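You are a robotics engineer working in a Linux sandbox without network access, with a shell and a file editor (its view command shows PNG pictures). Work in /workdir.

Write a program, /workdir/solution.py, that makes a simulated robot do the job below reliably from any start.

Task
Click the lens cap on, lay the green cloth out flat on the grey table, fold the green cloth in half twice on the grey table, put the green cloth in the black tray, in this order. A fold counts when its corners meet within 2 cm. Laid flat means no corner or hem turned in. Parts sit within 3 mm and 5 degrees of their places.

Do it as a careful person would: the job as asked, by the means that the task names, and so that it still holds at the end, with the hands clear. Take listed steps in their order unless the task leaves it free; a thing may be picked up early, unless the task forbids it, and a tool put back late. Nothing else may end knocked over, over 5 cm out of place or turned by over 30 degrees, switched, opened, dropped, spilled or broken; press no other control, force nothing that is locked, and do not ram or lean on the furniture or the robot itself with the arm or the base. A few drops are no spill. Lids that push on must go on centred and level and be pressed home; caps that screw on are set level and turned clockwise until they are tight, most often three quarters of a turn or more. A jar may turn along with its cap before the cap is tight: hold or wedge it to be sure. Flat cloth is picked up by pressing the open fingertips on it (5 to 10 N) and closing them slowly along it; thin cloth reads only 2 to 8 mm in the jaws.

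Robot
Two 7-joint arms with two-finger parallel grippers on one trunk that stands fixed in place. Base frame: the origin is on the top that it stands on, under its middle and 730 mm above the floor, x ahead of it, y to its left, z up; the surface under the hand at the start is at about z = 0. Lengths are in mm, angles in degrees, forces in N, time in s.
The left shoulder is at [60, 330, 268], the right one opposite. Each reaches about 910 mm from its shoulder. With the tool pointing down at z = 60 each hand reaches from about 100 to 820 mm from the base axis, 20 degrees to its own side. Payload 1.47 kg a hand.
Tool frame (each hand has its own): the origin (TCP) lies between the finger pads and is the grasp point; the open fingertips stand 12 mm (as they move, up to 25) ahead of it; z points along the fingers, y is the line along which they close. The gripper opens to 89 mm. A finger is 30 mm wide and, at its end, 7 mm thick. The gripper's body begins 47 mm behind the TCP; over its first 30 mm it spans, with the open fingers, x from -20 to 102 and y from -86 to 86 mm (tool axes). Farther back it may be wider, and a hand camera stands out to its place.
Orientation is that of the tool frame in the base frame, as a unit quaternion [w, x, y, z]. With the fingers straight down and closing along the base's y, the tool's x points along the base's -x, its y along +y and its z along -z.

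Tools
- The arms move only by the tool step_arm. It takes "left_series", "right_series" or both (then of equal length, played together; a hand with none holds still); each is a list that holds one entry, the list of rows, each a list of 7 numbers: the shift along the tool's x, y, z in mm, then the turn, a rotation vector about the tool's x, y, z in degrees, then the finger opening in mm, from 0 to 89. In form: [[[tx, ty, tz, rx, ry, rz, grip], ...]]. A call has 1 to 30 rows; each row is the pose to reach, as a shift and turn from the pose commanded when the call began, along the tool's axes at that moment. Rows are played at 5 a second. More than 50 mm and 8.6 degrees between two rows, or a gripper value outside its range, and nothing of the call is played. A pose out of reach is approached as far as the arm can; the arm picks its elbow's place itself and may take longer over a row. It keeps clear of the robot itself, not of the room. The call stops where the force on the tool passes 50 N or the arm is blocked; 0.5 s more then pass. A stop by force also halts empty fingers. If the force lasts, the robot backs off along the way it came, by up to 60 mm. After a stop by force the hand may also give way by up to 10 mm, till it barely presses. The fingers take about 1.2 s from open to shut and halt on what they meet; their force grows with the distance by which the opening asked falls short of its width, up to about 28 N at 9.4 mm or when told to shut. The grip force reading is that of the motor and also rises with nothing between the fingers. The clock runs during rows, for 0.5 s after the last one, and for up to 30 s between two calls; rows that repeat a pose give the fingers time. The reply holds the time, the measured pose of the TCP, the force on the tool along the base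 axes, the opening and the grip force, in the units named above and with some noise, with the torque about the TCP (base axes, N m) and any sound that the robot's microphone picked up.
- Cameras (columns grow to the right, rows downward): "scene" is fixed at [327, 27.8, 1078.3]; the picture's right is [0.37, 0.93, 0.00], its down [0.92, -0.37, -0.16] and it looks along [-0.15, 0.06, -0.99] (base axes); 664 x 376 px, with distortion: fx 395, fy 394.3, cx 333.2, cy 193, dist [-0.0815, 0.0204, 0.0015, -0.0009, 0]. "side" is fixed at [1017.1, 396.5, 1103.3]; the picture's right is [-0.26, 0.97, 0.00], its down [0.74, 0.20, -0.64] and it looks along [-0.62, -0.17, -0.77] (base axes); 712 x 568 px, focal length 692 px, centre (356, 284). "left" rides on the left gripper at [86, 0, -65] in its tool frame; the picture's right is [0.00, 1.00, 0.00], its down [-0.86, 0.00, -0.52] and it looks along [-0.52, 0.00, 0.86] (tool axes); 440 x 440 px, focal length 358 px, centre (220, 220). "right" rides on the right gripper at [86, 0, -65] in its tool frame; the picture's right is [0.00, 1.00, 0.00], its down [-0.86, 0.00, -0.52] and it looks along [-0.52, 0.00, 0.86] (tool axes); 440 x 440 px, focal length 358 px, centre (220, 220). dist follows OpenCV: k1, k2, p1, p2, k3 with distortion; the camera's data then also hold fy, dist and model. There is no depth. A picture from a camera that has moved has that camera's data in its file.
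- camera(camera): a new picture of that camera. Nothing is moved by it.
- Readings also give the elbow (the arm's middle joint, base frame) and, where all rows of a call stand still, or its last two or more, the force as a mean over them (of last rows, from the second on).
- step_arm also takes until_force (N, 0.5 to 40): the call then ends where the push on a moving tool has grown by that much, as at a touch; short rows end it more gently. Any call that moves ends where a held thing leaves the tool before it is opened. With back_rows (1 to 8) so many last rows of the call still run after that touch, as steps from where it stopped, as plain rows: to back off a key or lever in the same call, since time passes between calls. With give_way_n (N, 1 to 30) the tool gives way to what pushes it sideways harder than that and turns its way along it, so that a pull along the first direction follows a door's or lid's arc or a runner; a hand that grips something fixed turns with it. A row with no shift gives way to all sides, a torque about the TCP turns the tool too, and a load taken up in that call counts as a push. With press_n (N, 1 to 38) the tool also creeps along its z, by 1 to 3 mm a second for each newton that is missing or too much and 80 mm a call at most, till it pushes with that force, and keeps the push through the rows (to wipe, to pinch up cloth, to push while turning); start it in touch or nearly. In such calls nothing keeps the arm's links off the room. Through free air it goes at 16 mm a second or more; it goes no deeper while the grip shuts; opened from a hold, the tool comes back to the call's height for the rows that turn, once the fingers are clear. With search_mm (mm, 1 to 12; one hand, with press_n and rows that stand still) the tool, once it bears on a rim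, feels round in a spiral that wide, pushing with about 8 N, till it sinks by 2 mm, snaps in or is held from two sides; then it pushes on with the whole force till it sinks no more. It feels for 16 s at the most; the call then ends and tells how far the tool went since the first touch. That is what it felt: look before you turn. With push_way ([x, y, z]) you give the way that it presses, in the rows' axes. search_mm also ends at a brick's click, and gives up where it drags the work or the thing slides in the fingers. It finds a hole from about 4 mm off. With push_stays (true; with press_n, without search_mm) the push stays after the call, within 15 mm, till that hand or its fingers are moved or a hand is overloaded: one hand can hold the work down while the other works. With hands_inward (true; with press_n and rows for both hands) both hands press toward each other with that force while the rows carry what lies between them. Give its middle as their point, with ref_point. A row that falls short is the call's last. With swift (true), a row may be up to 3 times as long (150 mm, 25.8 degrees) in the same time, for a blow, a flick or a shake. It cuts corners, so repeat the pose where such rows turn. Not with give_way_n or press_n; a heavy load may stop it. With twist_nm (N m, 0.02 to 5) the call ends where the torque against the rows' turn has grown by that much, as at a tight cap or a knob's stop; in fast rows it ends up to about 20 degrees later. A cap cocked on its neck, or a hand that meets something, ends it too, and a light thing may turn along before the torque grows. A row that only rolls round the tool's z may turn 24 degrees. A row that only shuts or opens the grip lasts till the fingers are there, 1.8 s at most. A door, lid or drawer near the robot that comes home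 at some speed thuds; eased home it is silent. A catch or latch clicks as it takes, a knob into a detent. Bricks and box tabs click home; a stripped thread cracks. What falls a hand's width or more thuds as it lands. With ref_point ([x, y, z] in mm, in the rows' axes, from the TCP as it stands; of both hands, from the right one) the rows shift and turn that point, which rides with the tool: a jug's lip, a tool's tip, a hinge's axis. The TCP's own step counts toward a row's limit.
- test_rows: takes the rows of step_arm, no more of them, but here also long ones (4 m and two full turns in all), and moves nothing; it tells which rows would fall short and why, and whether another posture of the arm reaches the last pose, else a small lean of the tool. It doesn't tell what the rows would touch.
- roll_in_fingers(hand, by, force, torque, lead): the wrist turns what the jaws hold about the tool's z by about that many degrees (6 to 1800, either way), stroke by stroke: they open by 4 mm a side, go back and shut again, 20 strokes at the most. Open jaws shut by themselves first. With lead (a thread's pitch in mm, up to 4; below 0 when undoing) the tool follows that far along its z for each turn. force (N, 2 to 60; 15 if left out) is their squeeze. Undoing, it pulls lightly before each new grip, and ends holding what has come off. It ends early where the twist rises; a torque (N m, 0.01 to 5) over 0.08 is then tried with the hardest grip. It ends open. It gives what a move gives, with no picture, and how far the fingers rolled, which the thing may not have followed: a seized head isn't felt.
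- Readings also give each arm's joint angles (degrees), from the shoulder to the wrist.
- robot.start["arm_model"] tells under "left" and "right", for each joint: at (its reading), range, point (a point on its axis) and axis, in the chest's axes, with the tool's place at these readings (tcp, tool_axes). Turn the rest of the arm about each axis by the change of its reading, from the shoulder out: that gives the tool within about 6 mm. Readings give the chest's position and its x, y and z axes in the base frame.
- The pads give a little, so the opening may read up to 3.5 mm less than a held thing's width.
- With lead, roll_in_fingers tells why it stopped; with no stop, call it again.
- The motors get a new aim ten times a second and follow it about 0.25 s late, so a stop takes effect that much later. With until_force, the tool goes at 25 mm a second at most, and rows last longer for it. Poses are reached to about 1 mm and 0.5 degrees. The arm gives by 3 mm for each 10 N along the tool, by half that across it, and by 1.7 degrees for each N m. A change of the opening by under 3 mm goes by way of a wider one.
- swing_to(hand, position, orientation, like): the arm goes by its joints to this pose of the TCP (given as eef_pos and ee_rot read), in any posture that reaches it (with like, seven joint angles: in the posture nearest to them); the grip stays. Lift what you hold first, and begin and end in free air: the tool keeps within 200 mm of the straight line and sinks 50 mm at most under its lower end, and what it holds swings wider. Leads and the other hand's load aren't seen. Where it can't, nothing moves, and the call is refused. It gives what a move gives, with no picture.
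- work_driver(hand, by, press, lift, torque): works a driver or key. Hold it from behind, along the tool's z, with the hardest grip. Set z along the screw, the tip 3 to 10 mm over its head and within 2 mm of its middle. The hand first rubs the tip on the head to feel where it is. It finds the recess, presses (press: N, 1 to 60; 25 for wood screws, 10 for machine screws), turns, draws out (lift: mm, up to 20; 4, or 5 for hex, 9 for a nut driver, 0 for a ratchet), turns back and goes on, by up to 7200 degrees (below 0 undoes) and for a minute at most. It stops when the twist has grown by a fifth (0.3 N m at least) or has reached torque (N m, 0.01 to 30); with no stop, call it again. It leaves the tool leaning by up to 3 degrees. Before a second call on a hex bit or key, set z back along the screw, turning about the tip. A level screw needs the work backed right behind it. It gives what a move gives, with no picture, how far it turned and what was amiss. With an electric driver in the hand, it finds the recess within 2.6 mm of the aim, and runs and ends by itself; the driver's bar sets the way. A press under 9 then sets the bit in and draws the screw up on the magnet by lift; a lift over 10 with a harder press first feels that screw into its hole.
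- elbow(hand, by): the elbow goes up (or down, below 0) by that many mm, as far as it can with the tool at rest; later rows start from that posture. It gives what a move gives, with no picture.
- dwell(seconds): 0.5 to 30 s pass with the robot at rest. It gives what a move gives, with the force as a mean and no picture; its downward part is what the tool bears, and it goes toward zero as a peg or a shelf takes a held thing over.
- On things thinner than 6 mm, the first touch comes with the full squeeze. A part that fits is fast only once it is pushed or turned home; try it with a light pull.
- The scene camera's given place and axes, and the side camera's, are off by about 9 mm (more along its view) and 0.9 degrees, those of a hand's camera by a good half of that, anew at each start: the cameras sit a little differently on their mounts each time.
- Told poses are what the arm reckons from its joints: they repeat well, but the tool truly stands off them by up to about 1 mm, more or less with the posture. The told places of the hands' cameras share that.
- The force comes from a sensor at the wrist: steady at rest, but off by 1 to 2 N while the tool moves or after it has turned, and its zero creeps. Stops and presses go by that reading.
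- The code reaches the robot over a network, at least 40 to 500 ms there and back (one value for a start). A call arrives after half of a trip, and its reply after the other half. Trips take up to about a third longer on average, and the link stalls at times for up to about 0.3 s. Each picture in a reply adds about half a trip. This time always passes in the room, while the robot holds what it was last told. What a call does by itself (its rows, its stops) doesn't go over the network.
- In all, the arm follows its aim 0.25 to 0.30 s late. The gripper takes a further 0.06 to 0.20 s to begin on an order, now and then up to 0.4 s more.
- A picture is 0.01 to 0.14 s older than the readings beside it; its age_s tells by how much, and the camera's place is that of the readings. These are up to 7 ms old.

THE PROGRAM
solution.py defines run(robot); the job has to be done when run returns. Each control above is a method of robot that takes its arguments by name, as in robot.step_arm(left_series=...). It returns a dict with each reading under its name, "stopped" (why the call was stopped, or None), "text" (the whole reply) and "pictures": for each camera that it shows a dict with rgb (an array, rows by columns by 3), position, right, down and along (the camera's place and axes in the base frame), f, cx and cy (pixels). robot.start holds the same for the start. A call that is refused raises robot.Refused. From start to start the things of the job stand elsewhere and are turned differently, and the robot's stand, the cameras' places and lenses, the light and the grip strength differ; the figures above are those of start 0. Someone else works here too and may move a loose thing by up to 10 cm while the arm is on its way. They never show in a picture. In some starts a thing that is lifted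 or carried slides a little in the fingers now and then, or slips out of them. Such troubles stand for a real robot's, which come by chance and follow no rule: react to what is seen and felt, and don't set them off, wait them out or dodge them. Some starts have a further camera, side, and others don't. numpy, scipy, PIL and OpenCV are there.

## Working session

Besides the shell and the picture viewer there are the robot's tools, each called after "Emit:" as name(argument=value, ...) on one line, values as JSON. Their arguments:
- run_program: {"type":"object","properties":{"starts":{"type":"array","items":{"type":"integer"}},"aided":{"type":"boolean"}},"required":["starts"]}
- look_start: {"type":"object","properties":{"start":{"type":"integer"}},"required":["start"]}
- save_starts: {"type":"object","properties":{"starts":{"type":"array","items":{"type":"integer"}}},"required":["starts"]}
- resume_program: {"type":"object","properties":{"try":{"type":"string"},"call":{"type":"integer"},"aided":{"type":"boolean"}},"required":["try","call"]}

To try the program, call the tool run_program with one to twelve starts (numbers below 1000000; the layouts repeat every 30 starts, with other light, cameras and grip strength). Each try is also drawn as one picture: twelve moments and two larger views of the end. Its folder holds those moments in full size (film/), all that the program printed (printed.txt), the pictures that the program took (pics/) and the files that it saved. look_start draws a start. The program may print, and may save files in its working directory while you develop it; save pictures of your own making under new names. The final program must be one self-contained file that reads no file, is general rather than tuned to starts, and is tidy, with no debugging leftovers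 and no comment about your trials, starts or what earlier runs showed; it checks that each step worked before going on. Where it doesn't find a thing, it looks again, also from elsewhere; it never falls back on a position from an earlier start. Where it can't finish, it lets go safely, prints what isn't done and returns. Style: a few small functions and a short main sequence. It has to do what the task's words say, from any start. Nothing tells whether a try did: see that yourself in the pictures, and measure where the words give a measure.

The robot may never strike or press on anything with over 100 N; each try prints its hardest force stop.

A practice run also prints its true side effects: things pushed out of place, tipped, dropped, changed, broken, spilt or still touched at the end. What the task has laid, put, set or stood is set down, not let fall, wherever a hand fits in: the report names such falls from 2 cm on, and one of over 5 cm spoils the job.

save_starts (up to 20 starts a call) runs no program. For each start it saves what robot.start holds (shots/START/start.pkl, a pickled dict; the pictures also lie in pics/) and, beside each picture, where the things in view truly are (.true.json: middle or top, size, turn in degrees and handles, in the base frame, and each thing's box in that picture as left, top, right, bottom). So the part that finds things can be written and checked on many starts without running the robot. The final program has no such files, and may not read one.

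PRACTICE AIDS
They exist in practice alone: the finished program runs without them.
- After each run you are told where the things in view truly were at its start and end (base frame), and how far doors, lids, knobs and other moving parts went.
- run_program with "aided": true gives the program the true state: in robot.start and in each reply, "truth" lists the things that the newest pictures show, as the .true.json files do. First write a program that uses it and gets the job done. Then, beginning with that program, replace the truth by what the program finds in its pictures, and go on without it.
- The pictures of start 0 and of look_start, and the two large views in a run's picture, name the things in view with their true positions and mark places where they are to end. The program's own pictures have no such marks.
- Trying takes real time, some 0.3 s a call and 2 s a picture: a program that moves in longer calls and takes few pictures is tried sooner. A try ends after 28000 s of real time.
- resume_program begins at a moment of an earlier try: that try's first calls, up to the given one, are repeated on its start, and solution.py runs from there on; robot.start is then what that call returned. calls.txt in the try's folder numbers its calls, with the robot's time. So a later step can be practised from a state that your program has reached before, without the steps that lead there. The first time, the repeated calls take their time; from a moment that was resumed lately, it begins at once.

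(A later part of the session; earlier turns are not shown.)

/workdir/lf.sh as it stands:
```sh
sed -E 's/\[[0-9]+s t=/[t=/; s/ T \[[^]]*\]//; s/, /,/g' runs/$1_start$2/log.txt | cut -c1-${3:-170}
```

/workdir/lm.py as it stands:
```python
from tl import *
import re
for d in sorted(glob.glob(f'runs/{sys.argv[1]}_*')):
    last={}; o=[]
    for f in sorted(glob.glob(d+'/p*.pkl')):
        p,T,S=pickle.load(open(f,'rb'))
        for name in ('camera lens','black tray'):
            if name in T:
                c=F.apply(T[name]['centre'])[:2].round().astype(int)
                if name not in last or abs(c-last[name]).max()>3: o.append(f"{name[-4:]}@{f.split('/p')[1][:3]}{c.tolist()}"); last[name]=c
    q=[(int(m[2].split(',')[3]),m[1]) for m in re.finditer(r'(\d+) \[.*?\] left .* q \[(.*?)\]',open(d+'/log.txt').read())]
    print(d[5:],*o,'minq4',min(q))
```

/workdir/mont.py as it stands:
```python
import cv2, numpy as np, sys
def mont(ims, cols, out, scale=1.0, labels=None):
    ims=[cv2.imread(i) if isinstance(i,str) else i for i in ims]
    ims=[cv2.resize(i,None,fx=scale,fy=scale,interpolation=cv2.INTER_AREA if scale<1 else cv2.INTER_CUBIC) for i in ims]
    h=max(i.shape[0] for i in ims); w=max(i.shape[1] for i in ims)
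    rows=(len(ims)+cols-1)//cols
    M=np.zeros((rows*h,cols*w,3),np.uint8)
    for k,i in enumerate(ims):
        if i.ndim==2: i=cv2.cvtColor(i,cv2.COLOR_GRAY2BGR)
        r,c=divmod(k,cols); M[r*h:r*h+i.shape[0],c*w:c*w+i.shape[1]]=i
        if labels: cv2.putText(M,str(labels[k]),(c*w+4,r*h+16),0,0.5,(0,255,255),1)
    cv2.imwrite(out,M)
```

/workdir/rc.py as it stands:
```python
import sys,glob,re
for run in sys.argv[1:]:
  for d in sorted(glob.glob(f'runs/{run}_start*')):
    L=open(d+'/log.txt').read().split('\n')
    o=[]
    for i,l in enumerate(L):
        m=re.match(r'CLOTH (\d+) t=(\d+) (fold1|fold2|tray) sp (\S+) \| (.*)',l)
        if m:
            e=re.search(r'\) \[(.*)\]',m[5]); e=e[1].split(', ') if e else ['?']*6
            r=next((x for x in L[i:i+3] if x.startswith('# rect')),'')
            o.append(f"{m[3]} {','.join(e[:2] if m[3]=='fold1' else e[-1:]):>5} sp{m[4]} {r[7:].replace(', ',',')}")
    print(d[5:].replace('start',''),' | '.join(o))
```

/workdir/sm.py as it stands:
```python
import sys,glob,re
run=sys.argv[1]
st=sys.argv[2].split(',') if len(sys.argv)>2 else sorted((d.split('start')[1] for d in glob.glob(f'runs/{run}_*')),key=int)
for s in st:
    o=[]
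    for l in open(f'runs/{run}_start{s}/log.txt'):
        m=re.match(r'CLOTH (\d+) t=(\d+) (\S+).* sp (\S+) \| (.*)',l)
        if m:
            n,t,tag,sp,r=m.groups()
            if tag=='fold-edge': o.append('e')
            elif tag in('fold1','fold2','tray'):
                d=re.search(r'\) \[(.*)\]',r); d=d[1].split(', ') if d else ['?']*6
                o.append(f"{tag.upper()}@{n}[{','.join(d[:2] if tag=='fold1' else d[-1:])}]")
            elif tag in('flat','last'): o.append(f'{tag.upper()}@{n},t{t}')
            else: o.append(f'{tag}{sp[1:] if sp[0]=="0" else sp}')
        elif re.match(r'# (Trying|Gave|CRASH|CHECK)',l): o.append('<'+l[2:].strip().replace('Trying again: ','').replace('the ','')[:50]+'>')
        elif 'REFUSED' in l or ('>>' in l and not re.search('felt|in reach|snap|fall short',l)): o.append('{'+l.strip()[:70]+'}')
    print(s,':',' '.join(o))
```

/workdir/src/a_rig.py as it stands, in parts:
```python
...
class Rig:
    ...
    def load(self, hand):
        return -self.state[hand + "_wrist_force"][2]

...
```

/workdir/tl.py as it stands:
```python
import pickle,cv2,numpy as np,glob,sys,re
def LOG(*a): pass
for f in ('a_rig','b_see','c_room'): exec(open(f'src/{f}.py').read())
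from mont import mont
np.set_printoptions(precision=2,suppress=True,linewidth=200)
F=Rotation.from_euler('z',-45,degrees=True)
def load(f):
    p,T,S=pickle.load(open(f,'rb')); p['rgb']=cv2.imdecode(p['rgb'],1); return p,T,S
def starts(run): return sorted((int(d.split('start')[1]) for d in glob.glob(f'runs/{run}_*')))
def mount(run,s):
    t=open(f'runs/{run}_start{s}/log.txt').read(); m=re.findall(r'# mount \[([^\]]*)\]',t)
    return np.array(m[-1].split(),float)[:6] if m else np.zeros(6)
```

Emit:
run_program(starts=[61,62,65,66,67,78,87,88,103,84,89,74], aided=true)

```text
start 61: the program ran to its end; ended at 555 s after 266 calls; force stops 0; side effects: none; picture: runs/039_start61/film.png
truly, at the start (base frame, mm): camera lens middle [204.0, 321.0, 30.0], turned 68.0 degrees; lens cap middle [204.0, 513.0, 8.0], turned -152.0 degrees; green cloth middle [443.0, 241.0, 24.0], its own corners [[376.0, 219.0, 5.0], [454.0, 250.0, 5.0], [584.0, 273.0, 1.0], [360.0, 304.0, 5.0]], 27% lying open; grey table top [-7.0, 35.0, 0.0], turned 45.0 degrees; cloth tray top [409.0, 209.0, 4.0], turned 40.0 degrees; black tray middle [409.0, 209.0, 15.0], turned 40.0 degrees
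truly, at the end (base frame, mm): camera lens middle [204.0, 321.0, 30.0], turned 68.0 degrees; lens cap middle [204.0, 321.0, 60.0], turned 152.0 degrees; green cloth middle [421.0, 222.0, 9.0], its own corners [[418.0, 122.0, 23.0], [410.0, 124.0, 10.0], [411.0, 118.0, 6.0], [415.0, 118.0, 6.0]], 26% lying open; grey table top [-7.0, 35.0, 0.0], turned 45.0 degrees; cloth tray top [409.0, 209.0, 4.0], turned 40.0 degrees

start 62: the program ran to its end; ended at 1024 s after 461 calls; force stops 0; side effects: none; picture: runs/039_start62/film.png
truly, at the start (base frame, mm): camera lens middle [137.0, 234.0, 30.0], turned 94.0 degrees; lens cap middle [374.0, 422.0, 8.0], turned -143.0 degrees; green cloth middle [446.0, 238.0, 25.0], its own corners [[374.0, 218.0, 5.0], [443.0, 260.0, 5.0], [595.0, 261.0, 5.0], [385.0, 235.0, 5.0]], 25% lying open; cloth tray top [472.0, 227.0, 4.0], turned 45.0 degrees; black tray middle [472.0, 227.0, 15.0], turned 45.0 degrees
truly, at the end (base frame, mm): camera lens middle [137.0, 234.0, 30.0], turned 94.0 degrees; lens cap middle [137.0, 234.0, 60.0], turned 148.0 degrees; green cloth middle [481.0, 244.0, 9.0], its own corners [[495.0, 142.0, 5.0], [496.0, 143.0, 9.0], [480.0, 140.0, 12.0], [500.0, 148.0, 15.0]], 26% lying open; grey table top [-7.0, 35.0, 0.0], turned 45.0 degrees; cloth tray top [468.0, 227.0, 4.0], turned 46.0 degrees

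start 65: the program ran to its end; ended at 582 s after 267 calls; force stops 0; side effects: none; picture: runs/039_start65/film.png
truly, at the start (base frame, mm): camera lens middle [199.0, 173.0, 30.0], turned 38.0 degrees; lens cap middle [167.0, 408.0, 8.0], turned -7.0 degrees; green cloth middle [444.0, 237.0, 26.0], its own corners [[377.0, 217.0, 5.0], [452.0, 251.0, 5.0], [597.0, 280.0, 37.0], [368.0, 246.0, 5.0]], 26% lying open; grey table top [-7.0, 35.0, 0.0], turned 45.0 degrees; cloth tray top [437.0, 221.0, 4.0], turned 51.0 degrees; black tray middle [437.0, 221.0, 15.0], turned 51.0 degrees
truly, at the end (base frame, mm): camera lens middle [198.0, 174.0, 30.0], turned 38.0 degrees; lens cap middle [198.0, 174.0, 60.0], turned -92.0 degrees; green cloth middle [449.0, 246.0, 10.0], its own corners [[448.0, 136.0, 8.0], [461.0, 152.0, 15.0], [458.0, 144.0, 5.0], [456.0, 144.0, 6.0]], 26% lying open; grey table top [-7.0, 35.0, 0.0], turned 45.0 degrees; cloth tray top [434.0, 223.0, 4.0], turned 51.0 degrees

start 66: the program ran to its end; ended at 519 s after 232 calls; force stops 0; side effects: none; picture: runs/039_start66/film.png
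truly, at the start (base frame, mm): camera lens middle [110.0, 231.0, 30.0], turned -78.0 degrees; lens cap middle [231.0, 375.0, 8.0], turned 38.0 degrees; green cloth middle [444.0, 234.0, 26.0], its own corners [[376.0, 218.0, 5.0], [449.0, 249.0, 5.0], [574.0, 266.0, 1.0], [382.0, 270.0, 5.0]], 21% lying open; grey table top [-7.0, 35.0, 0.0], turned 45.0 degrees; cloth tray top [415.0, 177.0, 4.0], turned 42.0 degrees; black tray middle [415.0, 177.0, 15.0], turned 42.0 degrees
truly, at the end (base frame, mm): camera lens middle [110.0, 233.0, 30.0], turned -78.0 degrees; lens cap middle [110.0, 233.0, 60.0], turned -37.0 degrees; green cloth middle [428.0, 195.0, 9.0], its own corners [[419.0, 93.0, 9.0], [427.0, 98.0, 17.0], [420.0, 90.0, 12.0], [422.0, 92.0, 11.0]], 26% lying open; grey table top [-7.0, 35.0, 0.0], turned 45.0 degrees; cloth tray top [411.0, 177.0, 4.0], turned 42.0 degrees

start 67: the program ran to its end; ended at 500 s after 204 calls; force stops 0; side effects: none; picture: runs/039_start67/film.png
truly, at the start (base frame, mm): camera lens middle [171.0, 305.0, 30.0], turned -41.0 degrees; lens cap middle [273.0, 527.0, 8.0], turned 51.0 degrees; green cloth middle [458.0, 231.0, 25.0], its own corners [[367.0, 200.0, 5.0], [463.0, 249.0, 5.0], [588.0, 288.0, 1.0], [487.0, 166.0, 5.0]], 24% lying open; cloth tray top [386.0, 167.0, 4.0], turned 42.0 degrees
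truly, at the end (base frame, mm): camera lens middle [172.0, 305.0, 30.0], turned -41.0 degrees; lens cap middle [172.0, 305.0, 60.0], turned -5.0 degrees; green cloth middle [401.0, 186.0, 11.0], its own corners [[390.0, 79.0, 9.0], [395.0, 84.0, 15.0], [398.0, 83.0, 5.0], [399.0, 84.0, 12.0]], 26% lying open; grey table top [-7.0, 35.0, 0.0], turned 45.0 degrees; cloth tray top [386.0, 168.0, 4.0], turned 42.0 degrees

start 78: the program ran to its end; ended at 416 s after 197 calls; force stops 0; side effects: none; picture: runs/039_start78/film.png
truly, at the start (base frame, mm): camera lens middle [231.0, 349.0, 30.0], turned 117.0 degrees; lens cap middle [164.0, 270.0, 8.0], turned 170.0 degrees; green cloth middle [445.0, 243.0, 23.0], its own corners [[374.0, 218.0, 5.0], [447.0, 258.0, 5.0], [586.0, 273.0, 2.0], [368.0, 298.0, 5.0]], 26% lying open; grey table top [-7.0, 35.0, 0.0], turned 45.0 degrees; cloth tray top [397.0, 215.0, 4.0], turned 56.0 degrees; black tray middle [397.0, 215.0, 15.0], turned 56.0 degrees
truly, at the end (base frame, mm): camera lens middle [230.0, 350.0, 30.0], turned 116.0 degrees; lens cap middle [230.0, 350.0, 60.0], turned -154.0 degrees; green cloth middle [401.0, 239.0, 9.0], its own corners [[418.0, 134.0, 9.0], [420.0, 135.0, 10.0], [421.0, 135.0, 11.0], [419.0, 134.0, 8.0]], 26% lying open; grey table top [-7.0, 35.0, 0.0], turned 45.0 degrees; cloth tray top [393.0, 214.0, 4.0], turned 55.0 degrees

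start 87: the program ran to its end; ended at 690 s after 371 calls; force stops 0; side effects: none; picture: runs/039_start87/film.png
truly, at the start (base frame, mm): camera lens middle [186.0, 375.0, 30.0], turned -44.0 degrees; lens cap middle [250.0, 484.0, 8.0], turned -128.0 degrees; green cloth middle [448.0, 235.0, 26.0], its own corners [[377.0, 219.0, 5.0], [451.0, 251.0, 5.0], [584.0, 247.0, 24.0], [389.0, 301.0, 5.0]], 22% lying open; grey table top [-7.0, 35.0, 0.0], turned 45.0 degrees; cloth tray top [426.0, 195.0, 4.0], turned 55.0 degrees; black tray middle [426.0, 195.0, 15.0], turned 55.0 degrees
truly, at the end (base frame, mm): camera lens middle [186.0, 375.0, 30.0], turned -44.0 degrees; lens cap middle [186.0, 375.0, 60.0], turned -133.0 degrees; green cloth middle [432.0, 217.0, 10.0], its own corners [[448.0, 117.0, 10.0], [455.0, 116.0, 17.0], [453.0, 114.0, 13.0], [451.0, 116.0, 11.0]], 25% lying open; grey table top [-7.0, 35.0, 0.0], turned 45.0 degrees; cloth tray top [422.0, 196.0, 4.0], turned 55.0 degrees

start 88: the program ran to its end; ended at 506 s after 244 calls; force stops 0; side effects: none; picture: runs/039_start88/film.png
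truly, at the start (base frame, mm): camera lens middle [233.0, 464.0, 30.0], turned 154.0 degrees; lens cap middle [121.0, 129.0, 8.0], turned 68.0 degrees; green cloth middle [450.0, 235.0, 26.0], its own corners [[374.0, 216.0, 5.0], [446.0, 257.0, 5.0], [588.0, 270.0, 1.0], [388.0, 270.0, 6.0]], 21% lying open; grey table top [-7.0, 35.0, 0.0], turned 45.0 degrees; cloth tray top [411.0, 211.0, 4.0], turned 39.0 degrees; black tray middle [411.0, 211.0, 15.0], turned 39.0 degrees
truly, at the end (base frame, mm): camera lens middle [233.0, 464.0, 30.0], turned 154.0 degrees; lens cap middle [233.0, 464.0, 60.0], turned 180.0 degrees; green cloth middle [423.0, 230.0, 9.0], its own corners [[410.0, 127.0, 16.0], [410.0, 128.0, 5.0], [407.0, 125.0, 9.0], [407.0, 126.0, 10.0]], 25% lying open; grey table top [-7.0, 35.0, 0.0], turned 45.0 degrees; cloth tray top [407.0, 212.0, 4.0], turned 39.0 degrees

start 103: the program ran to its end; ended at 347 s after 178 calls; force stops 0; side effects: none; picture: runs/039_start103/film.png
truly, at the start (base frame, mm): camera lens middle [189.0, 241.0, 30.0], turned -47.0 degrees; lens cap middle [149.0, 495.0, 8.0], turned -62.0 degrees; green cloth middle [458.0, 230.0, 24.0], its own corners [[376.0, 219.0, 5.0], [451.0, 260.0, 5.0], [592.0, 284.0, 1.0], [503.0, 155.0, 5.0]], 24% lying open; grey table top [-7.0, 35.0, 0.0], turned 45.0 degrees; cloth tray top [393.0, 165.0, 4.0], turned 52.0 degrees; black tray middle [393.0, 165.0, 15.0], turned 52.0 degrees
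truly, at the end (base frame, mm): camera lens middle [188.0, 242.0, 30.0], turned -47.0 degrees; lens cap middle [188.0, 242.0, 60.0], turned -158.0 degrees; green cloth middle [396.0, 182.0, 10.0], its own corners [[413.0, 81.0, 13.0], [410.0, 80.0, 7.0], [410.0, 82.0, 6.0], [410.0, 84.0, 5.0]], 25% lying open; grey table top [-7.0, 35.0, 0.0], turned 45.0 degrees; cloth tray top [386.0, 168.0, 4.0], turned 52.0 degrees

start 84: the program ran to its end; ended at 373 s after 168 calls; force stops 0; side effects: none; picture: runs/039_start84/film.png
truly, at the start (base frame, mm): camera lens middle [191.0, 210.0, 30.0], turned -158.0 degrees; lens cap middle [259.0, 287.0, 8.0], turned -47.0 degrees; green cloth middle [445.0, 235.0, 26.0], its own corners [[373.0, 209.0, 5.0], [441.0, 260.0, 5.0], [582.0, 275.0, 1.0], [383.0, 246.0, 8.0]], 20% lying open; grey table top [-7.0, 35.0, 0.0], turned 45.0 degrees; cloth tray top [438.0, 167.0, 4.0], turned 44.0 degrees; black tray middle [438.0, 167.0, 15.0], turned 44.0 degrees
truly, at the end (base frame, mm): camera lens middle [191.0, 210.0, 30.0], turned -158.0 degrees; lens cap middle [191.0, 210.0, 60.0], turned -107.0 degrees; green cloth middle [452.0, 192.0, 11.0], its own corners [[447.0, 88.0, 5.0], [450.0, 86.0, 12.0], [450.0, 84.0, 6.0], [435.0, 91.0, 7.0]], 26% lying open; grey table top [-7.0, 35.0, 0.0], turned 45.0 degrees; cloth tray top [439.0, 172.0, 4.0], turned 44.0 degrees

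start 89: the program ran to its end; ended at 566 s after 239 calls; force stops 0; side effects: none; picture: runs/039_start89/film.png
truly, at the start (base frame, mm): camera lens middle [180.0, 253.0, 30.0], turned -90.0 degrees; lens cap middle [314.0, 382.0, 8.0], turned 72.0 degrees; green cloth middle [447.0, 239.0, 24.0], its own corners [[377.0, 219.0, 5.0], [452.0, 251.0, 5.0], [584.0, 245.0, 31.0], [379.0, 303.0, 5.0]], 25% lying open; grey table top [-7.0, 35.0, 0.0], turned 45.0 degrees; cloth tray top [437.0, 202.0, 4.0], turned 43.0 degrees; black tray middle [437.0, 202.0, 15.0], turned 43.0 degrees
truly, at the end (base frame, mm): camera lens middle [180.0, 254.0, 30.0], turned -91.0 degrees; lens cap middle [180.0, 254.0, 60.0], turned 27.0 degrees; green cloth middle [447.0, 218.0, 8.0], its own corners [[452.0, 114.0, 21.0], [443.0, 124.0, 10.0], [442.0, 116.0, 7.0], [446.0, 113.0, 5.0]], 26% lying open; grey table top [-7.0, 35.0, 0.0], turned 45.0 degrees; cloth tray top [430.0, 202.0, 4.0], turned 43.0 degrees

start 74: the program ran to its end; ended at 356 s after 183 calls; force stops 0; side effects: none; picture: runs/039_start74/film.png
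truly, at the start (base frame, mm): camera lens middle [156.0, 454.0, 30.0], turned -100.0 degrees; lens cap middle [158.0, 231.0, 8.0], turned -129.0 degrees; green cloth middle [445.0, 239.0, 25.0], its own corners [[376.0, 218.0, 5.0], [442.0, 260.0, 5.0], [581.0, 233.0, 21.0], [364.0, 297.0, 5.0]], 26% lying open; grey table top [-7.0, 35.0, 0.0], turned 45.0 degrees; cloth tray top [430.0, 210.0, 4.0], turned 36.0 degrees; black tray middle [430.0, 210.0, 15.0], turned 36.0 degrees
truly, at the end (base frame, mm): camera lens middle [155.0, 453.0, 30.0], turned -100.0 degrees; lens cap middle [155.0, 453.0, 60.0], turned -32.0 degrees; green cloth middle [449.0, 226.0, 11.0], its own corners [[434.0, 120.0, 13.0], [435.0, 123.0, 16.0], [428.0, 124.0, 11.0], [421.0, 129.0, 8.0]], 26% lying open; grey table top [-7.0, 35.0, 0.0], turned 45.0 degrees; cloth tray top [429.0, 208.0, 4.0], turned 36.0 degrees
```

```bash
cd /workdir; python3 sm.py 039; python3 rc.py 039; python3 lm.py 039
```

```text
61 : corner.30 tips.27 tips.36 tips.39 corner.24 tips.25 tips.44 <cloth didn't come along> tips.45 hem.91 FLAT@197,t394 e FOLD1@216[4,21] e FOLD2@235[23] {242  >> stopped in row 3 (left hand): the held thing left the tool; th} e TRAY@257[19]
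62 : tips.25 tips.58 hem.86 FLAT@111,t211 e FOLD1@130[6,6] e FOLD2@149[9] {156  >> stopped in row 3 (left hand): the held thing left the tool; th} e TRAY@171[18] <cloth doesn't lie neatly in tray> tips.29 <cloth didn't come along> corner.28 <cloth didn't come along> corner.28 corner.22 tips.26 tips.42 tips.44 hem.87 hem.98 slide.99 hem.99 hem.99 hem.99 FLAT@393,t861 e FOLD1@412[6,20] e FOLD2@431[26] e TRAY@452[20]
65 : corner.28 tips.30 <cloth didn't come along> tips.29 tips.31 <cloth didn't come along> corner.30 tips.37 corner.29 tips.34 tips.75 slide.98 FLAT@198,t415 e FOLD1@217[4,7] e FOLD2@236[24] {243  >> stopped in row 3 (left hand): the held thing left the tool; th} e TRAY@258[21]
66 : corner.23 corner.22 tips.36 <cloth didn't come along> tips.37 tips.40 tips.45 hem.88 FLAT@163,t351 e FOLD1@182[5,19] e FOLD2@201[12] {208  >> stopped in row 3 (left hand): the held thing left the tool; th} e TRAY@223[12]
67 : tips.26 tips.46 hem.79 hem.90 FLAT@135,t309 e FOLD1@154[8,22] e FOLD2@173[11] {180  >> stopped in row 3 (left hand): the held thing left the tool; th} e TRAY@195[10]
74 : tips.28 hem.63 iron.99 FLAT@105,t184 e FOLD1@124[6,10] e e FOLD2@152[21] {159  >> stopped in row 3 (left hand): the held thing left the tool; th} e TRAY@174[17]
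78 : corner.28 tips.34 <cloth didn't come along> tips.35 hem.61 FLAT@128,t246 e FOLD1@147[3,5] e FOLD2@166[10] {173  >> stopped in row 3 (left hand): the held thing left the tool; th} e TRAY@188[5]
84 : corner.22 tips.29 slide.99 FLAT@99,t197 e FOLD1@118[8,12] e FOLD2@137[18] {144  >> stopped in row 3 (left hand): the held thing left the tool; th} e TRAY@159[16]
87 : <cap is not in fingers> corner.22 tips.31 tips.33 tips.69 hem.83 iron1.00 comb1.00 iron1.01 comb.92 iron1.01 comb.93 iron1.01 comb1.01 iron1.01 comb1.01 iron1.01 FLAT@295,t529 e FOLD1@314[7,17] e FOLD2@333[9] {340  >> stopped in row 3 (left hand): the held thing left the tool; th} e e TRAY@362[10]
88 : corner.26 tips.22 corner.28 <cloth didn't come along> tips.30 tips.39 hem.77 hem.99 FLAT@174,t346 e FOLD1@193[6,8] e FOLD2@212[11] {220  >> stopped in row 3 (left hand): the held thing left the tool; th} e TRAY@235[11]
89 : corner.26 tips.34 tips.65 tips.52 tips.80 tips.78 hem.86 FLAT@170,t389 e FOLD1@189[12,19] e FOLD2@208[16] {215  >> stopped in row 3 (left hand): the held thing left the tool; th} e TRAY@230[17]
103 : tips.26 tips.39 hem.81 FLAT@109,t194 e FOLD1@128[4,11] e FOLD2@147[10] {154  >> stopped in row 3 (left hand): the held thing left the tool; th} e TRAY@169[9]
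039_103 fold1  4,11 sp0.51 [155,159,312,318] 3 3 | fold2    10 sp0.26 [158,158,158,161] 6 6 | tray     9 sp0.27 [153,163,166,166] 7 5
039_61 fold1  4,21 sp0.52 [157,157,312,320] 4 3 | fold2    23 sp0.27 [158,159,161,163] 7 5 | tray    19 sp0.28 [160,162,164,168] 7 6
039_62 fold1   6,6 sp0.50 [153,158,310,315] 4 3 | fold2     9 sp0.25 [154,156,156,157] 5 4 | tray    18 sp0.28 [159,162,166,174] 13 10 | fold1  6,20 sp0.50 [153,156,309,321] 10 9 | fold2    26 sp0.26 [151,155,162,163] 10 10 | tray    20 sp0.27 [156,159,164,168] 11 11
039_65 fold1   4,7 sp0.51 [154,159,308,320] 5 4 | fold2    24 sp0.26 [157,157,157,162] 3 4 | tray    21 sp0.28 [160,162,164,171] 6 5
039_66 fold1  5,19 sp0.51 [154,156,311,318] 5 4 | fold2    12 sp0.25 [153,154,154,159] 4 3 | tray    12 sp0.27 [157,163,165,165] 7 4
039_67 fold1  8,22 sp0.50 [153,153,317,317] 3 2 | fold2    11 sp0.26 [158,158,159,159] 5 4 | tray    10 sp0.28 [161,161,166,167] 5 4
039_74 fold1  6,10 sp0.50 [153,155,309,319] 4 3 | fold2    21 sp0.26 [153,158,159,162] 4 3 | tray    17 sp0.28 [158,162,163,169] 5 3
039_78 fold1   3,5 sp0.51 [153,158,311,320] 4 3 | fold2    10 sp0.26 [153,158,160,163] 6 5 | tray     5 sp0.28 [160,162,164,167] 4 3
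039_84 fold1  8,12 sp0.51 [153,157,314,320] 7 7 | fold2    18 sp0.26 [154,158,159,159] 4 3 | tray    16 sp0.27 [158,163,164,166] 5 5
039_87 fold1  7,17 sp0.51 [154,158,309,318] 3 3 | fold2     9 sp0.26 [153,156,158,161] 6 5 | tray    10 sp0.27 [158,160,160,165] 4 3
039_88 fold1   6,8 sp0.52 [158,158,314,319] 3 3 | fold2    11 sp0.26 [157,160,160,161] 6 5 | tray    11 sp0.28 [157,165,166,166] 5 3
039_89 fold1 12,19 sp0.50 [154,157,308,316] 5 3 | fold2    16 sp0.26 [156,156,158,159] 5 3 | tray    17 sp0.27 [161,162,162,165] 5 4
039_start103 lens@003[304, 37] tray@003[395, -161] tray@056[120, -233] tray@178[392, -154] minq4 (44, '140')
039_start61 lens@003[371, 83] tray@003[437, -141] tray@056[121, -237] tray@266[437, -141] minq4 (52, '228')
039_start62 lens@003[262, 69] tray@003[494, -173] tray@058[121, -231] tray@461[491, -170] minq4 (53, '443')
039_start65 lens@003[263, -18] tray@003[465, -153] tray@056[120, -233] tray@267[465, -149] minq4 (53, '229')
039_start66 lens@003[241, 86] tray@003[419, -168] tray@054[120, -232] tray@232[416, -165] minq4 (54, '194')
039_start67 lens@003[337, 95] tray@015[391, -155] tray@060[123, -233] tray@204[392, -154] minq4 (54, '166')
039_start74 lens@003[431, 211] tray@003[453, -156] tray@056[117, -236] tray@183[450, -156] minq4 (52, '145')
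039_start78 lens@003[410, 83] tray@003[433, -129] tray@063[120, -233] tray@197[429, -127] minq4 (54, '159')
039_start84 lens@003[284, 13] tray@003[428, -192] tray@056[121, -234] tray@168[432, -189] minq4 (47, '111')
039_start87 lens@003[397, 134] tray@003[439, -163] tray@073[122, -231] tray@118[103, -236] tray@126[115, -232] tray@371[437, -160] minq4 (55, '353')
039_start88 lens@003[493, 163] tray@003[440, -141] tray@058[121, -231] tray@244[438, -138] minq4 (52, '205')
039_start89 lens@003[306, 52] tray@003[452, -166] tray@058[120, -231] tray@239[447, -161] minq4 (48, '201')
```

```bash
cd /workdir; cp -r src old/src8; python3 fc.py 039; cat md.py; grep -h "CLOTH.* flat" runs/039_*/log.txt
```

```text
fold1 (outward u, outward v, z): a-A | b-B | zA zB
039_start103     3    2    2 |   -1   -5   10 |    1    3
039_start61      3    2    2 |  -11   -9   16 |   11    3
039_start62      0   -5    4 |    1   -6    1 |    1    1
039_start62      0    0    6 |  -14    7   13 |    1   11
039_start65      2    3    1 |    3   -2    6 |    1    1
039_start66     -4   -4   18 |    2    3    4 |    8    1
039_start67    -13   -5   17 |   -3    5    5 |    2    1
039_start74     -9    1   -5 |    0   -4    4 |   10   13
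039_start78      1   -2    4 |   -2   -2    1 |    8    2
039_start84    -11    4    2 |    3   -5    5 |    1   11
039_start87      2   -2    6 |   -1   -1   17 |   11    1
039_start88     -2    5    6 |    1   -4    4 |    1    1
039_start89     -7   -2   10 |  -13  -12    8 |    2    5
median           0    0    4 |   -1   -4    5 |    2    2
sd               5    3    6 |    6    5    5 |    4    4
pre2 (outward u, outward v, z): a-A | b-B | zA zB
039_start103     3    2    2 |   -1   -4   12 |    1   -2
039_start61      3    3    2 |   -6   -2   22 |   10  -12
039_start62     -0   -4    4 |    1   -4    4 |    1   -7
039_start62     -0    0    6 |  -14    7   14 |    1    7
039_start65      1    3    0 |    5    2   13 |    1  -12
039_start66     -4   -6   18 |    1    4    7 |    8   -5
039_start67    -13   -5   18 |   -3    5    3 |    1   -3
039_start74    -10    0   -6 |   -0   -3    3 |   10   11
039_start78      2    0    3 |   -2   -2    2 |    8   -1
039_start84    -12    4    2 |    4   -2    9 |    1   -5
039_start87      2   -3    6 |   -2   -0   17 |   11   -4
039_start88     -2    5    6 |   -1   -2    8 |    1   -6
039_start89     -6   -4    9 |  -12   -9   14 |    2   -4
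median           0    0    4 |   -1   -2    9 |    1   -4
sd               6    4    6 |    5    4    6 |    4    6
fold2 (outward u, outward v, z): a-A | b-A | B-A | zA max
039_start103     3    2    1 |    5    5    2 |    5    5    7 |    1   10
039_start61      0    6    0 |   -3    2    8 |    2   -6   19 |    2   23
039_start62     -1   -2    2 |   -6    5    5 |   -5    1    6 |    1    9
039_start62      0    0    4 |  -11    9    6 |    1  -14    9 |    1   26
039_start65      1    3    1 |   -2   14    4 |   -2  -10    7 |    1   24
039_start66      1   -1    2 |   -2    2    3 |    0  -10    5 |    7   12
039_start67      2   -4    4 |    0    6    1 |    2    0    7 |    1   11
039_start74    -12    1   -3 |    4   -3    1 |    6   -7    4 |    6   21
039_start78      2    0    2 |    6   -2    3 |    9   -2    5 |    1   10
039_start84    -11    2    2 |    7    0    1 |    5    0    6 |    1   18
039_start87      2   -1    2 |    8    0    4 |    6   -1    7 |    5    9
039_start88      0    5    2 |    3    3    4 |    4    0   10 |    1   11
039_start89     -5    2    1 |   -9   -4    5 |    3   -1   15 |    1   16
median           0    1    2 |    0    2    4 |    3   -1    7 |    1   12
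sd               5    3    2 |    6    5    2 |    4    5    4 |    2    6
pre3 (outward u, outward v, z): a-A | b-A | B-A | zA max
039_start103     2    2    1 |    3    5    1 |    6    4    7 |   -2   10
039_start61      1    5    0 |   -1    1    7 |    3   -6   20 |   -1   23
039_start62     -1   -2    2 |   -6    4    8 |   -5    1    9 |   -4   11
039_start62      6    0    9 |   -2   10   16 |    5  -12   18 |  -12   23
039_start65      2    2    4 |    1   14   10 |    1   -8   14 |   -9   22
039_start66      4   -1    9 |    3    3   10 |    2   -8   14 |   -9   16
039_start67      4   -3    7 |    0    7    4 |    4    0   11 |   -4   12
039_start74    -11    0   -3 |    5   -4    0 |    7   -7    4 |    5   21
039_start78      1    0    1 |    4   -1    2 |    8   -2    3 |    0    9
039_start84    -11    3    6 |    6    0    1 |    5    0    8 |   -4   18
039_start87      3    0    1 |    8    1    3 |    8   -1    7 |    2   11
039_start88      0    4    3 |    2    3    4 |    5    0    7 |   -1    9
039_start89     -4    1    3 |   -7   -4    7 |    6   -1   17 |   -4   18
median           1    0    3 |    2    3    4 |    5   -1    9 |   -4   16
sd               5    2    3 |    4    5    4 |    3    4    5 |    4    5
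tray (outward u, outward v, z): a-A | b-A | B-A | zA max
039_start103     1    2    1 |    2    3    2 |    3    0    8 |    5    9
039_start61     -3    3   -1 |   -8    0    3 |   -2   -5   16 |    7   19
039_start62    -10    2    2 |  -15    8    5 |  -16    5    6 |    6   18
039_start62      0   -2    4 |   -8   11    7 |   -1   -8   10 |    5   20
039_start65     -2    1    1 |   -3   12    3 |   -3   -8   10 |    5   21
039_start66      2   -1    2 |    3    1    4 |    2   -9    8 |    9   12
039_start67     -1   -2    7 |   -3    8    5 |   -3    1   10 |    5   10
039_start74     -8    3   -3 |    6   -3    2 |    5   -4    5 |   11   17
039_start78     -1    0    1 |    0   -2    2 |    2   -2    4 |    8    5
039_start84    -11    7    2 |    3    1    1 |    2    0    7 |    5   16
039_start87      4   -1    1 |    7   -1    3 |    7   -4    6 |   10   10
039_start88      0    5    4 |    0    4    6 |    1    1   11 |    5   11
039_start89     -4    0    2 |  -10   -6    5 |    3   -6   16 |    5   17
median          -1    1    2 |    0    1    3 |    2   -4    8 |    5   16
sd               4    3    2 |    6    5    2 |    5    4    4 |    2    5
import sys,glob,os
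from mont import *
# md.py run scale starts [cols] : debug top views, one row per start
run=sys.argv[1]; sc=float(sys.argv[2])
st=sys.argv[3].split(',') if sys.argv[3]!='all' else sorted((d.split('start')[1] for d in glob.glob(f'runs/{run}_*')),key=int)
rows=[sorted(glob.glob(f'runs/{run}_start{s}/d*.jpg')) for s in st]
cols=int(sys.argv[4]) if len(sys.argv)>4 else max(map(len,rows))
ims=[];lab=[]
for s,fs in zip(st,rows):
    n=-(-len(fs)//cols)*cols
    for i in range(n):
        if i<len(fs):
            im=cv2.imread(fs[i]); im=cv2.resize(im,(456,312),interpolation=cv2.INTER_AREA); ims.append(im); lab.append(s)
        else: ims.append(np.zeros((312,456,3),np.uint8)); lab.append('')
mont(ims,cols,'v/a.png',sc,lab)
CLOTH 109 t=194 flat sp 1.02 | ([[333, -9, 3], [337, -322, 1], [647, -323, 2], [643, -6, 1]], 0.99, 7.0) 
CLOTH 197 t=394 flat sp 1.01 | ([[298, -1, 7], [303, -314, 1], [611, -313, 8], [602, -11, 18]], 0.95, 18.0) 
CLOTH 111 t=211 flat sp 1.00 | ([[295, -313, 4], [602, -321, 1], [614, -6, 1], [301, 1, 2]], 0.99, 7.0) 
CLOTH 393 t=861 flat sp 0.99 | ([[611, -4, 1], [593, -317, 1], [276, -294, 1], [304, -8, 18]], 0.98, 18.0) 
CLOTH 198 t=415 flat sp 0.99 | ([[325, -313, 1], [330, 0, 1], [625, 1, 1], [637, -309, 5]], 0.96, 15.0) 
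CLOTH 163 t=351 flat sp 0.99 | ([[604, 7, 11], [303, -1, 1], [308, -317, 1], [617, -302, 1]], 0.98, 12.0) 
CLOTH 135 t=309 flat sp 1.01 | ([[294, -317, 1], [303, -1, 1], [613, -2, 4], [611, -315, 1]], 0.99, 9.0) 
CLOTH 105 t=184 flat sp 1.00 | ([[280, -303, 1], [302, -2, 15], [612, -6, 10], [591, -317, 1]], 0.98, 15.0) 
CLOTH 128 t=246 flat sp 1.01 | ([[615, -317, 1], [301, -315, 1], [298, -1, 2], [608, -6, 12]], 0.98, 12.0) 
CLOTH 99 t=197 flat sp 1.00 | ([[646, 4, 5], [342, -2, 13], [339, -317, 1], [653, -301, 1]], 0.97, 13.0) 
CLOTH 295 t=529 flat sp 1.01 | ([[612, -13, 16], [301, -6, 1], [303, -322, 1], [613, -319, 1]], 0.99, 16.0) 
CLOTH 174 t=346 flat sp 1.02 | ([[298, -1, 1], [605, -1, 1], [615, -317, 1], [301, -316, 1]], 0.97, 10.0) 
CLOTH 170 t=389 flat sp 1.00 | ([[338, -3, 5], [333, -316, 1], [644, -325, 1], [647, -9, 2]], 1.0, 7.0) 
```

```bash
cd /workdir; cat > mc.py <<'P'
# mc.py RUN tag-regex starts|all radius cols: zoomed overviews round the true corners
import sys,glob,pickle,re
from mont import *
run,tag=sys.argv[1:3]; R=float(sys.argv[4])
st=sys.argv[3].split(',') if sys.argv[3]!='all' else sorted((d.split('start')[1] for d in glob.glob(f'runs/{run}_*')),key=int)
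ims=[];names=[]
for s in st:
  for l in open(f'runs/{run}_start{s}/log.txt'):
    m=re.match(rf'CLOTH (\d+) \S+ ({tag}) ',l)
    if not m: continue
    p,T,_=pickle.load(open(f'runs/{run}_start{s}/p{int(m[1]):03d}_left.pkl','rb')); im=cv2.imdecode(p['rgb'],1)[...,::-1]
    C=np.array(T['green cloth']['own_corners']); done=[]
    for c0 in C:
        if any(np.linalg.norm(c0-d)<50 for d in done): continue
        done.append(c0); g=C[np.linalg.norm(C-c0,axis=1)<50]
        c=g.mean(0)-p['position']; z=c@p['along']; u=p['cx']+p['f']*(c@p['right'])/z; v=p['cy']+p['f']*(c@p['down'])/z
        r=p['f']*R/z
        M=np.array([[r/100,0,u-r],[0,r/100,v-r]]); o=cv2.warpAffine(np.ascontiguousarray(im),M,(200,200),flags=cv2.WARP_INVERSE_MAP|cv2.INTER_CUBIC)
        f=o.astype(float); k=(f[...,1]>1.3*f[...,2]+3)&(f[...,1]>1.2*f[...,0]+3); o=np.clip(f*160/np.median(f[k][:,1]),0,255).astype(np.uint8)
        ims.append(o); names.append(f"{s} {m[2]} {np.linalg.norm(g[:,None]-g,axis=-1).max():.0f} z{g[:,2].max():.0f}")
mont(ims,int(sys.argv[5]),'v/a.png',1,names)
P
python3 mc.py 039 'flat|fold1|fold2|tray' 61,62,65,66,67,74 55 8; grep -H -E '^# gaps.* F' runs/039_start*/log.txt | awk '{printf "%s %s/%s\n",$1,$3,$4}' | sed 's/runs\///; s/\/log.txt:#//' | awk '{a[$1]=a[$1]" "$2} END{for(k in a) print k,a[k]}'
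```

```text
039_start87  10.5/1.7 2.0/2.0 2.4/3.1 6.5/4.8
039_start78  1.9/1.9 1.9/1.9 2.4/2.7 5.1/6.5
039_start88  2.0/1.7 2.0/2.0 2.0/2.0 2.3/3.2 5.5/4.9
039_start89  2.0/1.7 2.0/2.0 2.3/3.6 5.3/5.3
039_start61  7.9/7.6 1.9/1.9 2.4/2.9 5.5/6.8
039_start103  2.1/2.1 2.1/2.1 2.4/2.7 4.8/4.5
039_start62  1.9/1.6 1.9/1.9 2.4/2.7 4.9/5.1 1.6/2.4 1.9/2.4 1.6/3.2 1.9/2.4 1.9/5.1 1.9/2.7 2.4/4.3 5.1/5.1
039_start74  7.5/2.7 2.0/2.0 2.4/2.7 6.5/6.5
039_start65  2.0/2.0 3.2/3.2 4.8/4.5
039_start84  1.9/1.9 2.7/3.0 5.7/4.6
039_start66  3.2/2.0 2.0/2.0 2.4/2.8 4.4/5.6
039_start67  2.7/2.7 1.9/1.9 2.4/1.9 2.7/3.2 4.3/4.3
```

View /workdir/v/a.png

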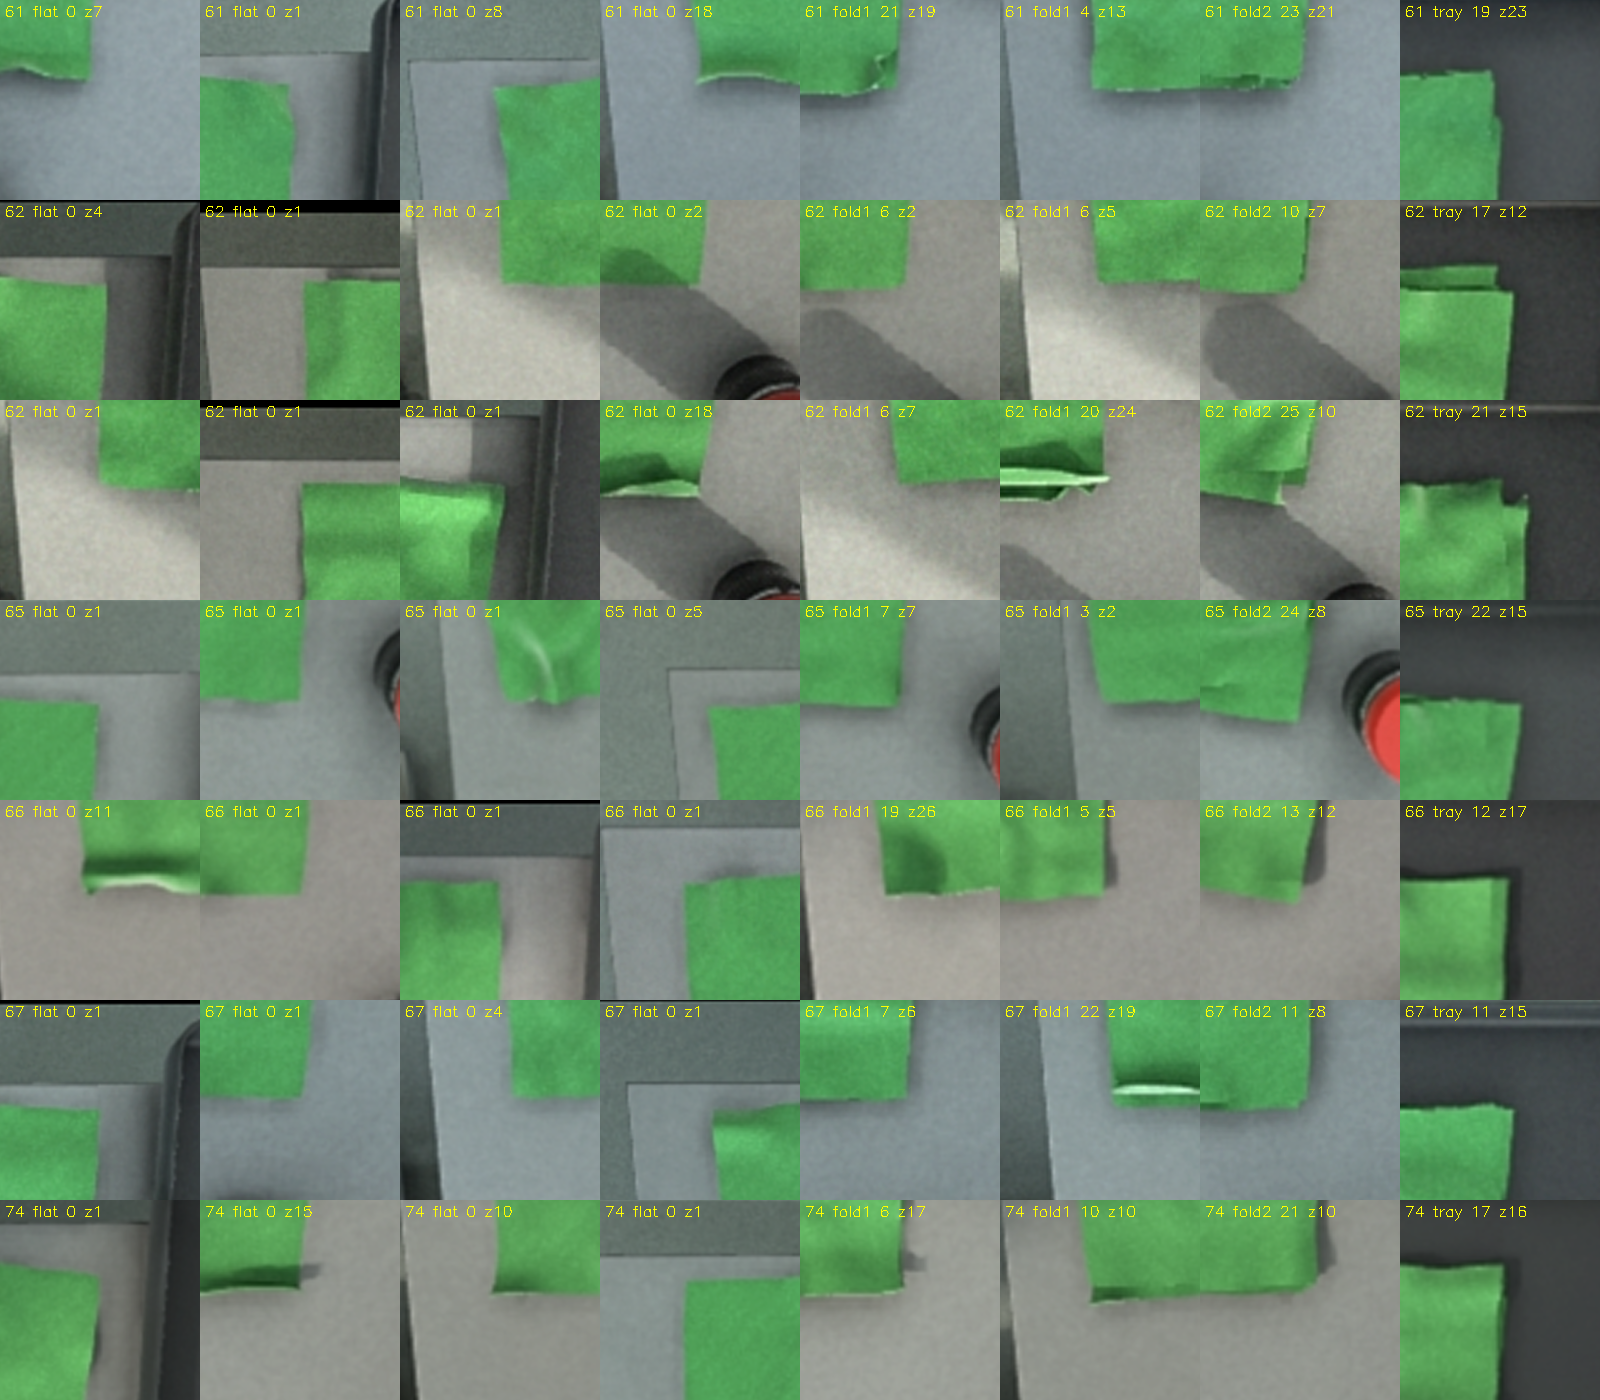

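```bash
cd /workdir; cat > mw.py <<'P'
# mw.py RUN tag-regex starts|all radius cols [px]: zoomed overviews of the whole cloth
import sys,glob,pickle,re
from mont import *
run,tag=sys.argv[1:3]; R=float(sys.argv[4]); N=int(sys.argv[6]) if len(sys.argv)>6 else 320
st=sys.argv[3].split(',') if sys.argv[3]!='all' else sorted((d.split('start')[1] for d in glob.glob(f'runs/{run}_*')),key=int)
ims=[];names=[]
for s in st:
  for l in open(f'runs/{run}_start{s}/log.txt'):
    m=re.match(rf'CLOTH (\d+) \S+ ({tag}) ',l)
    if not m: continue
    p,T,_=pickle.load(open(f'runs/{run}_start{s}/p{int(m[1]):03d}_left.pkl','rb')); im=cv2.imdecode(p['rgb'],1)[...,::-1]
    g=np.array(T['green cloth']['own_corners'])
    c=np.array(T['green cloth']['centre'])-p['position']; z=c@p['along']; u=p['cx']+p['f']*(c@p['right'])/z; v=p['cy']+p['f']*(c@p['down'])/z
    r=p['f']*R/z
    M=np.array([[2*r/N,0,u-r],[0,2*r/N,v-r]]); o=cv2.warpAffine(np.ascontiguousarray(im),M,(N,N),flags=cv2.WARP_INVERSE_MAP|cv2.INTER_CUBIC)
    f=o.astype(float); k=(f[...,1]>1.3*f[...,2]+3)&(f[...,1]>1.2*f[...,0]+3); o=np.clip((f/np.median(f[k][:,1]))**1.6*150,0,255).astype(np.uint8)
    ims.append(o); names.append(f"{s} {m[1]} {m[2]} {np.linalg.norm(g[:,None]-g,axis=-1).max():.0f} z{g[:,2].max():.0f}")
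mont(ims,int(sys.argv[5]),'v/a.png',1,names)
P
python3 mw.py 039 'fold2' all 110 5; bash lf.sh 039 65 130 | sed -n '/fold1/,/fold2/p' | grep -v swing | tail -32
```

```text
220 [t=470.0] left [592.7,-113.8,26.9] F [-1.3,1.7,9.0] gap 32.5 0.1 q [31,18,-31,135,19,30,-61] E [335,66,531] {'press_n': 7}
220 [t=470.0] right [382.7,-105.4,26.7] F [-1.9,-1.1,8.9] gap 31.5 1.1 q [36,44,30,95,-28,48,125] E [46,-285,448] {'press_n': 7}
221 [t=474.8] left [395.1,-88.2,26.9] F [1.3,0.4,7.4] gap 32.0 0.4 q [53,-5,-33,163,-8,21,73] E [302,169,564] {'press_n': 7}
221 [t=474.8] right [394.4,-297.1,26.8] F [0.6,0.8,6.4] gap 31.5 0.2 q [7,47,43,98,-40,52,22] E [22,-395,439] {'press_n': 7}
222 [t=476.2] left [393.7,-86.5,146.9] F [0.1,0.5,-0.2] gap 32.0 0.1 q [46,-30,-25,157,-16,52,79] E [301,295,546] 
222 [t=476.2] right [392.9,-299.3,144.7] F [-0.2,-0.5,-0.5] gap 31.2 0.1 q [3,37,51,94,-31,64,17] E [-14,-381,482] 
223 [t=479.3] right [42.5,-509.6,300.4] F [-0.0,-0.3,-0.2] gap 31.2 0.2 q [0,-29,0,132,0,77,0] E [-258,-207,550] {'hand': 'right'}
224 [t=482.2] left [429.6,-114.3,450.7] F [0.1,-0.1,-0.6] gap 32.0 0.0 q [37,-38,-15,118,-3,82,-22] E [270,331,531] {'hand': 'left
225 [t=484.0] left [429.8,-114.3,450.1] F [0.2,-0.2,-0.4] gap 88.8 0.0 q [37,-38,-15,118,-3,82,-22] E [270,330,531] 
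226 cam left
CLOTH 226 t=484 fold-edge sp 0.50 | ([[319,-350,1],[324,-348,-12],[313,-46,1],[312,-43,1]],0.49,13.0) [3,14,302,304,306,307]
# edge [[-79.4,0.9],[79.7,-0.4]] 0.4
227 [t=489.5] left [472.2,-334.5,46.0] F [0.4,0.7,0.1] gap 88.8 0.0 q [28,58,-7,59,6,93,69] E [361,-71,381] 
227 [t=489.5] right [338.6,-334.5,43.8] F [-0.1,-0.3,-0.2] gap 88.5 0.1 q [8,27,24,122,46,29,-51] E [-38,-364,508] 
228 [t=490.9] left [474.6,-305.8,-0.6] F [0.1,0.4,0.3] gap 88.8 0.0 q [29,55,-8,72,5,83,68] E [359,-67,393] 
228 [t=490.9] right [337.4,-306.7,-2.3] F [-0.0,-0.1,-0.4] gap 88.5 0.1 q [10,34,27,122,48,22,-54] E [-12,-373,485] 
229 [t=496.5] left [473.6,-342.8,27.9] F [-0.1,0.5,0.4] gap 3.2 2.0 q [28,62,-7,53,6,94,69] E [365,-79,358] 
229 [t=496.5] right [338.6,-342.2,29.8] F [-0.4,0.9,4.6] gap 3.2 21.7 q [7,30,25,121,45,29,-53] E [-30,-374,499] 
# gaps 3.2 3.2 F [-0.  0.  0.] [-0.  1.  5.]
# fold [393.  -34.7] 4.0 -0.4 153 159 [ -7.3 266.2]
230 [t=502.8] left [466.1,-51.5,34.8] F [-0.0,-0.1,0.1] gap 3.2 2.0 q [22,-5,-20,161,26,26,27] E [301,175,564] 
230 [t=502.8] right [332.1,-59.0,34.4] F [-0.3,-1.0,4.6] gap 2.8 21.3 q [65,29,5,117,-40,25,55] E [-17,-208,500] 
# gaps 3.2 2.8
231 [t=505.2] left [466.5,-28.1,79.7] F [0.3,-0.3,-0.1] gap 29.5 0.0 q [17,-19,-21,163,10,36,37] E [269,244,561] 
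231 [t=505.2] right [330.6,-35.3,76.3] F [-0.4,-0.1,-0.5] gap 30.5 0.1 q [65,25,9,115,-35,32,51] E [-33,-212,512] 
232 [t=506.4] left [466.2,-27.2,150.1] F [0.0,0.0,-0.2] gap 29.5 0.0 q [13,-31,-17,158,5,52,43] E [232,290,545] 
232 [t=506.4] right [330.6,-34.7,150.5] F [0.3,0.1,-0.4] gap 30.5 0.0 q [62,17,12,113,-28,41,44] E [-64,-224,533] 
233 [t=508.7] right [41.7,-509.3,300.1] F [-0.1,-0.1,-0.1] gap 30.5 0.0 q [0,-29,0,132,0,77,0] E [-261,-207,549] {'hand': 'right'}
234 [t=511.0] left [430.5,-114.3,450.7] F [-0.2,-0.6,-0.7] gap 29.5 0.0 q [37,-38,-16,117,-3,82,-21] E [272,331,531] {'hand': 'lef
235 [t=512.7] left [430.5,-114.3,450.8] F [0.1,-0.4,-0.7] gap 88.5 0.1 q [37,-38,-16,117,-3,82,-21] E [272,331,531] 
236 cam left
CLOTH 236 t=513 fold2 sp 0.26 | ([[315,-4,5],[315,-28,8],[313,-18,1],[312,-15,2]],0.26,22.0) [3,12,12,15,15,24]
```

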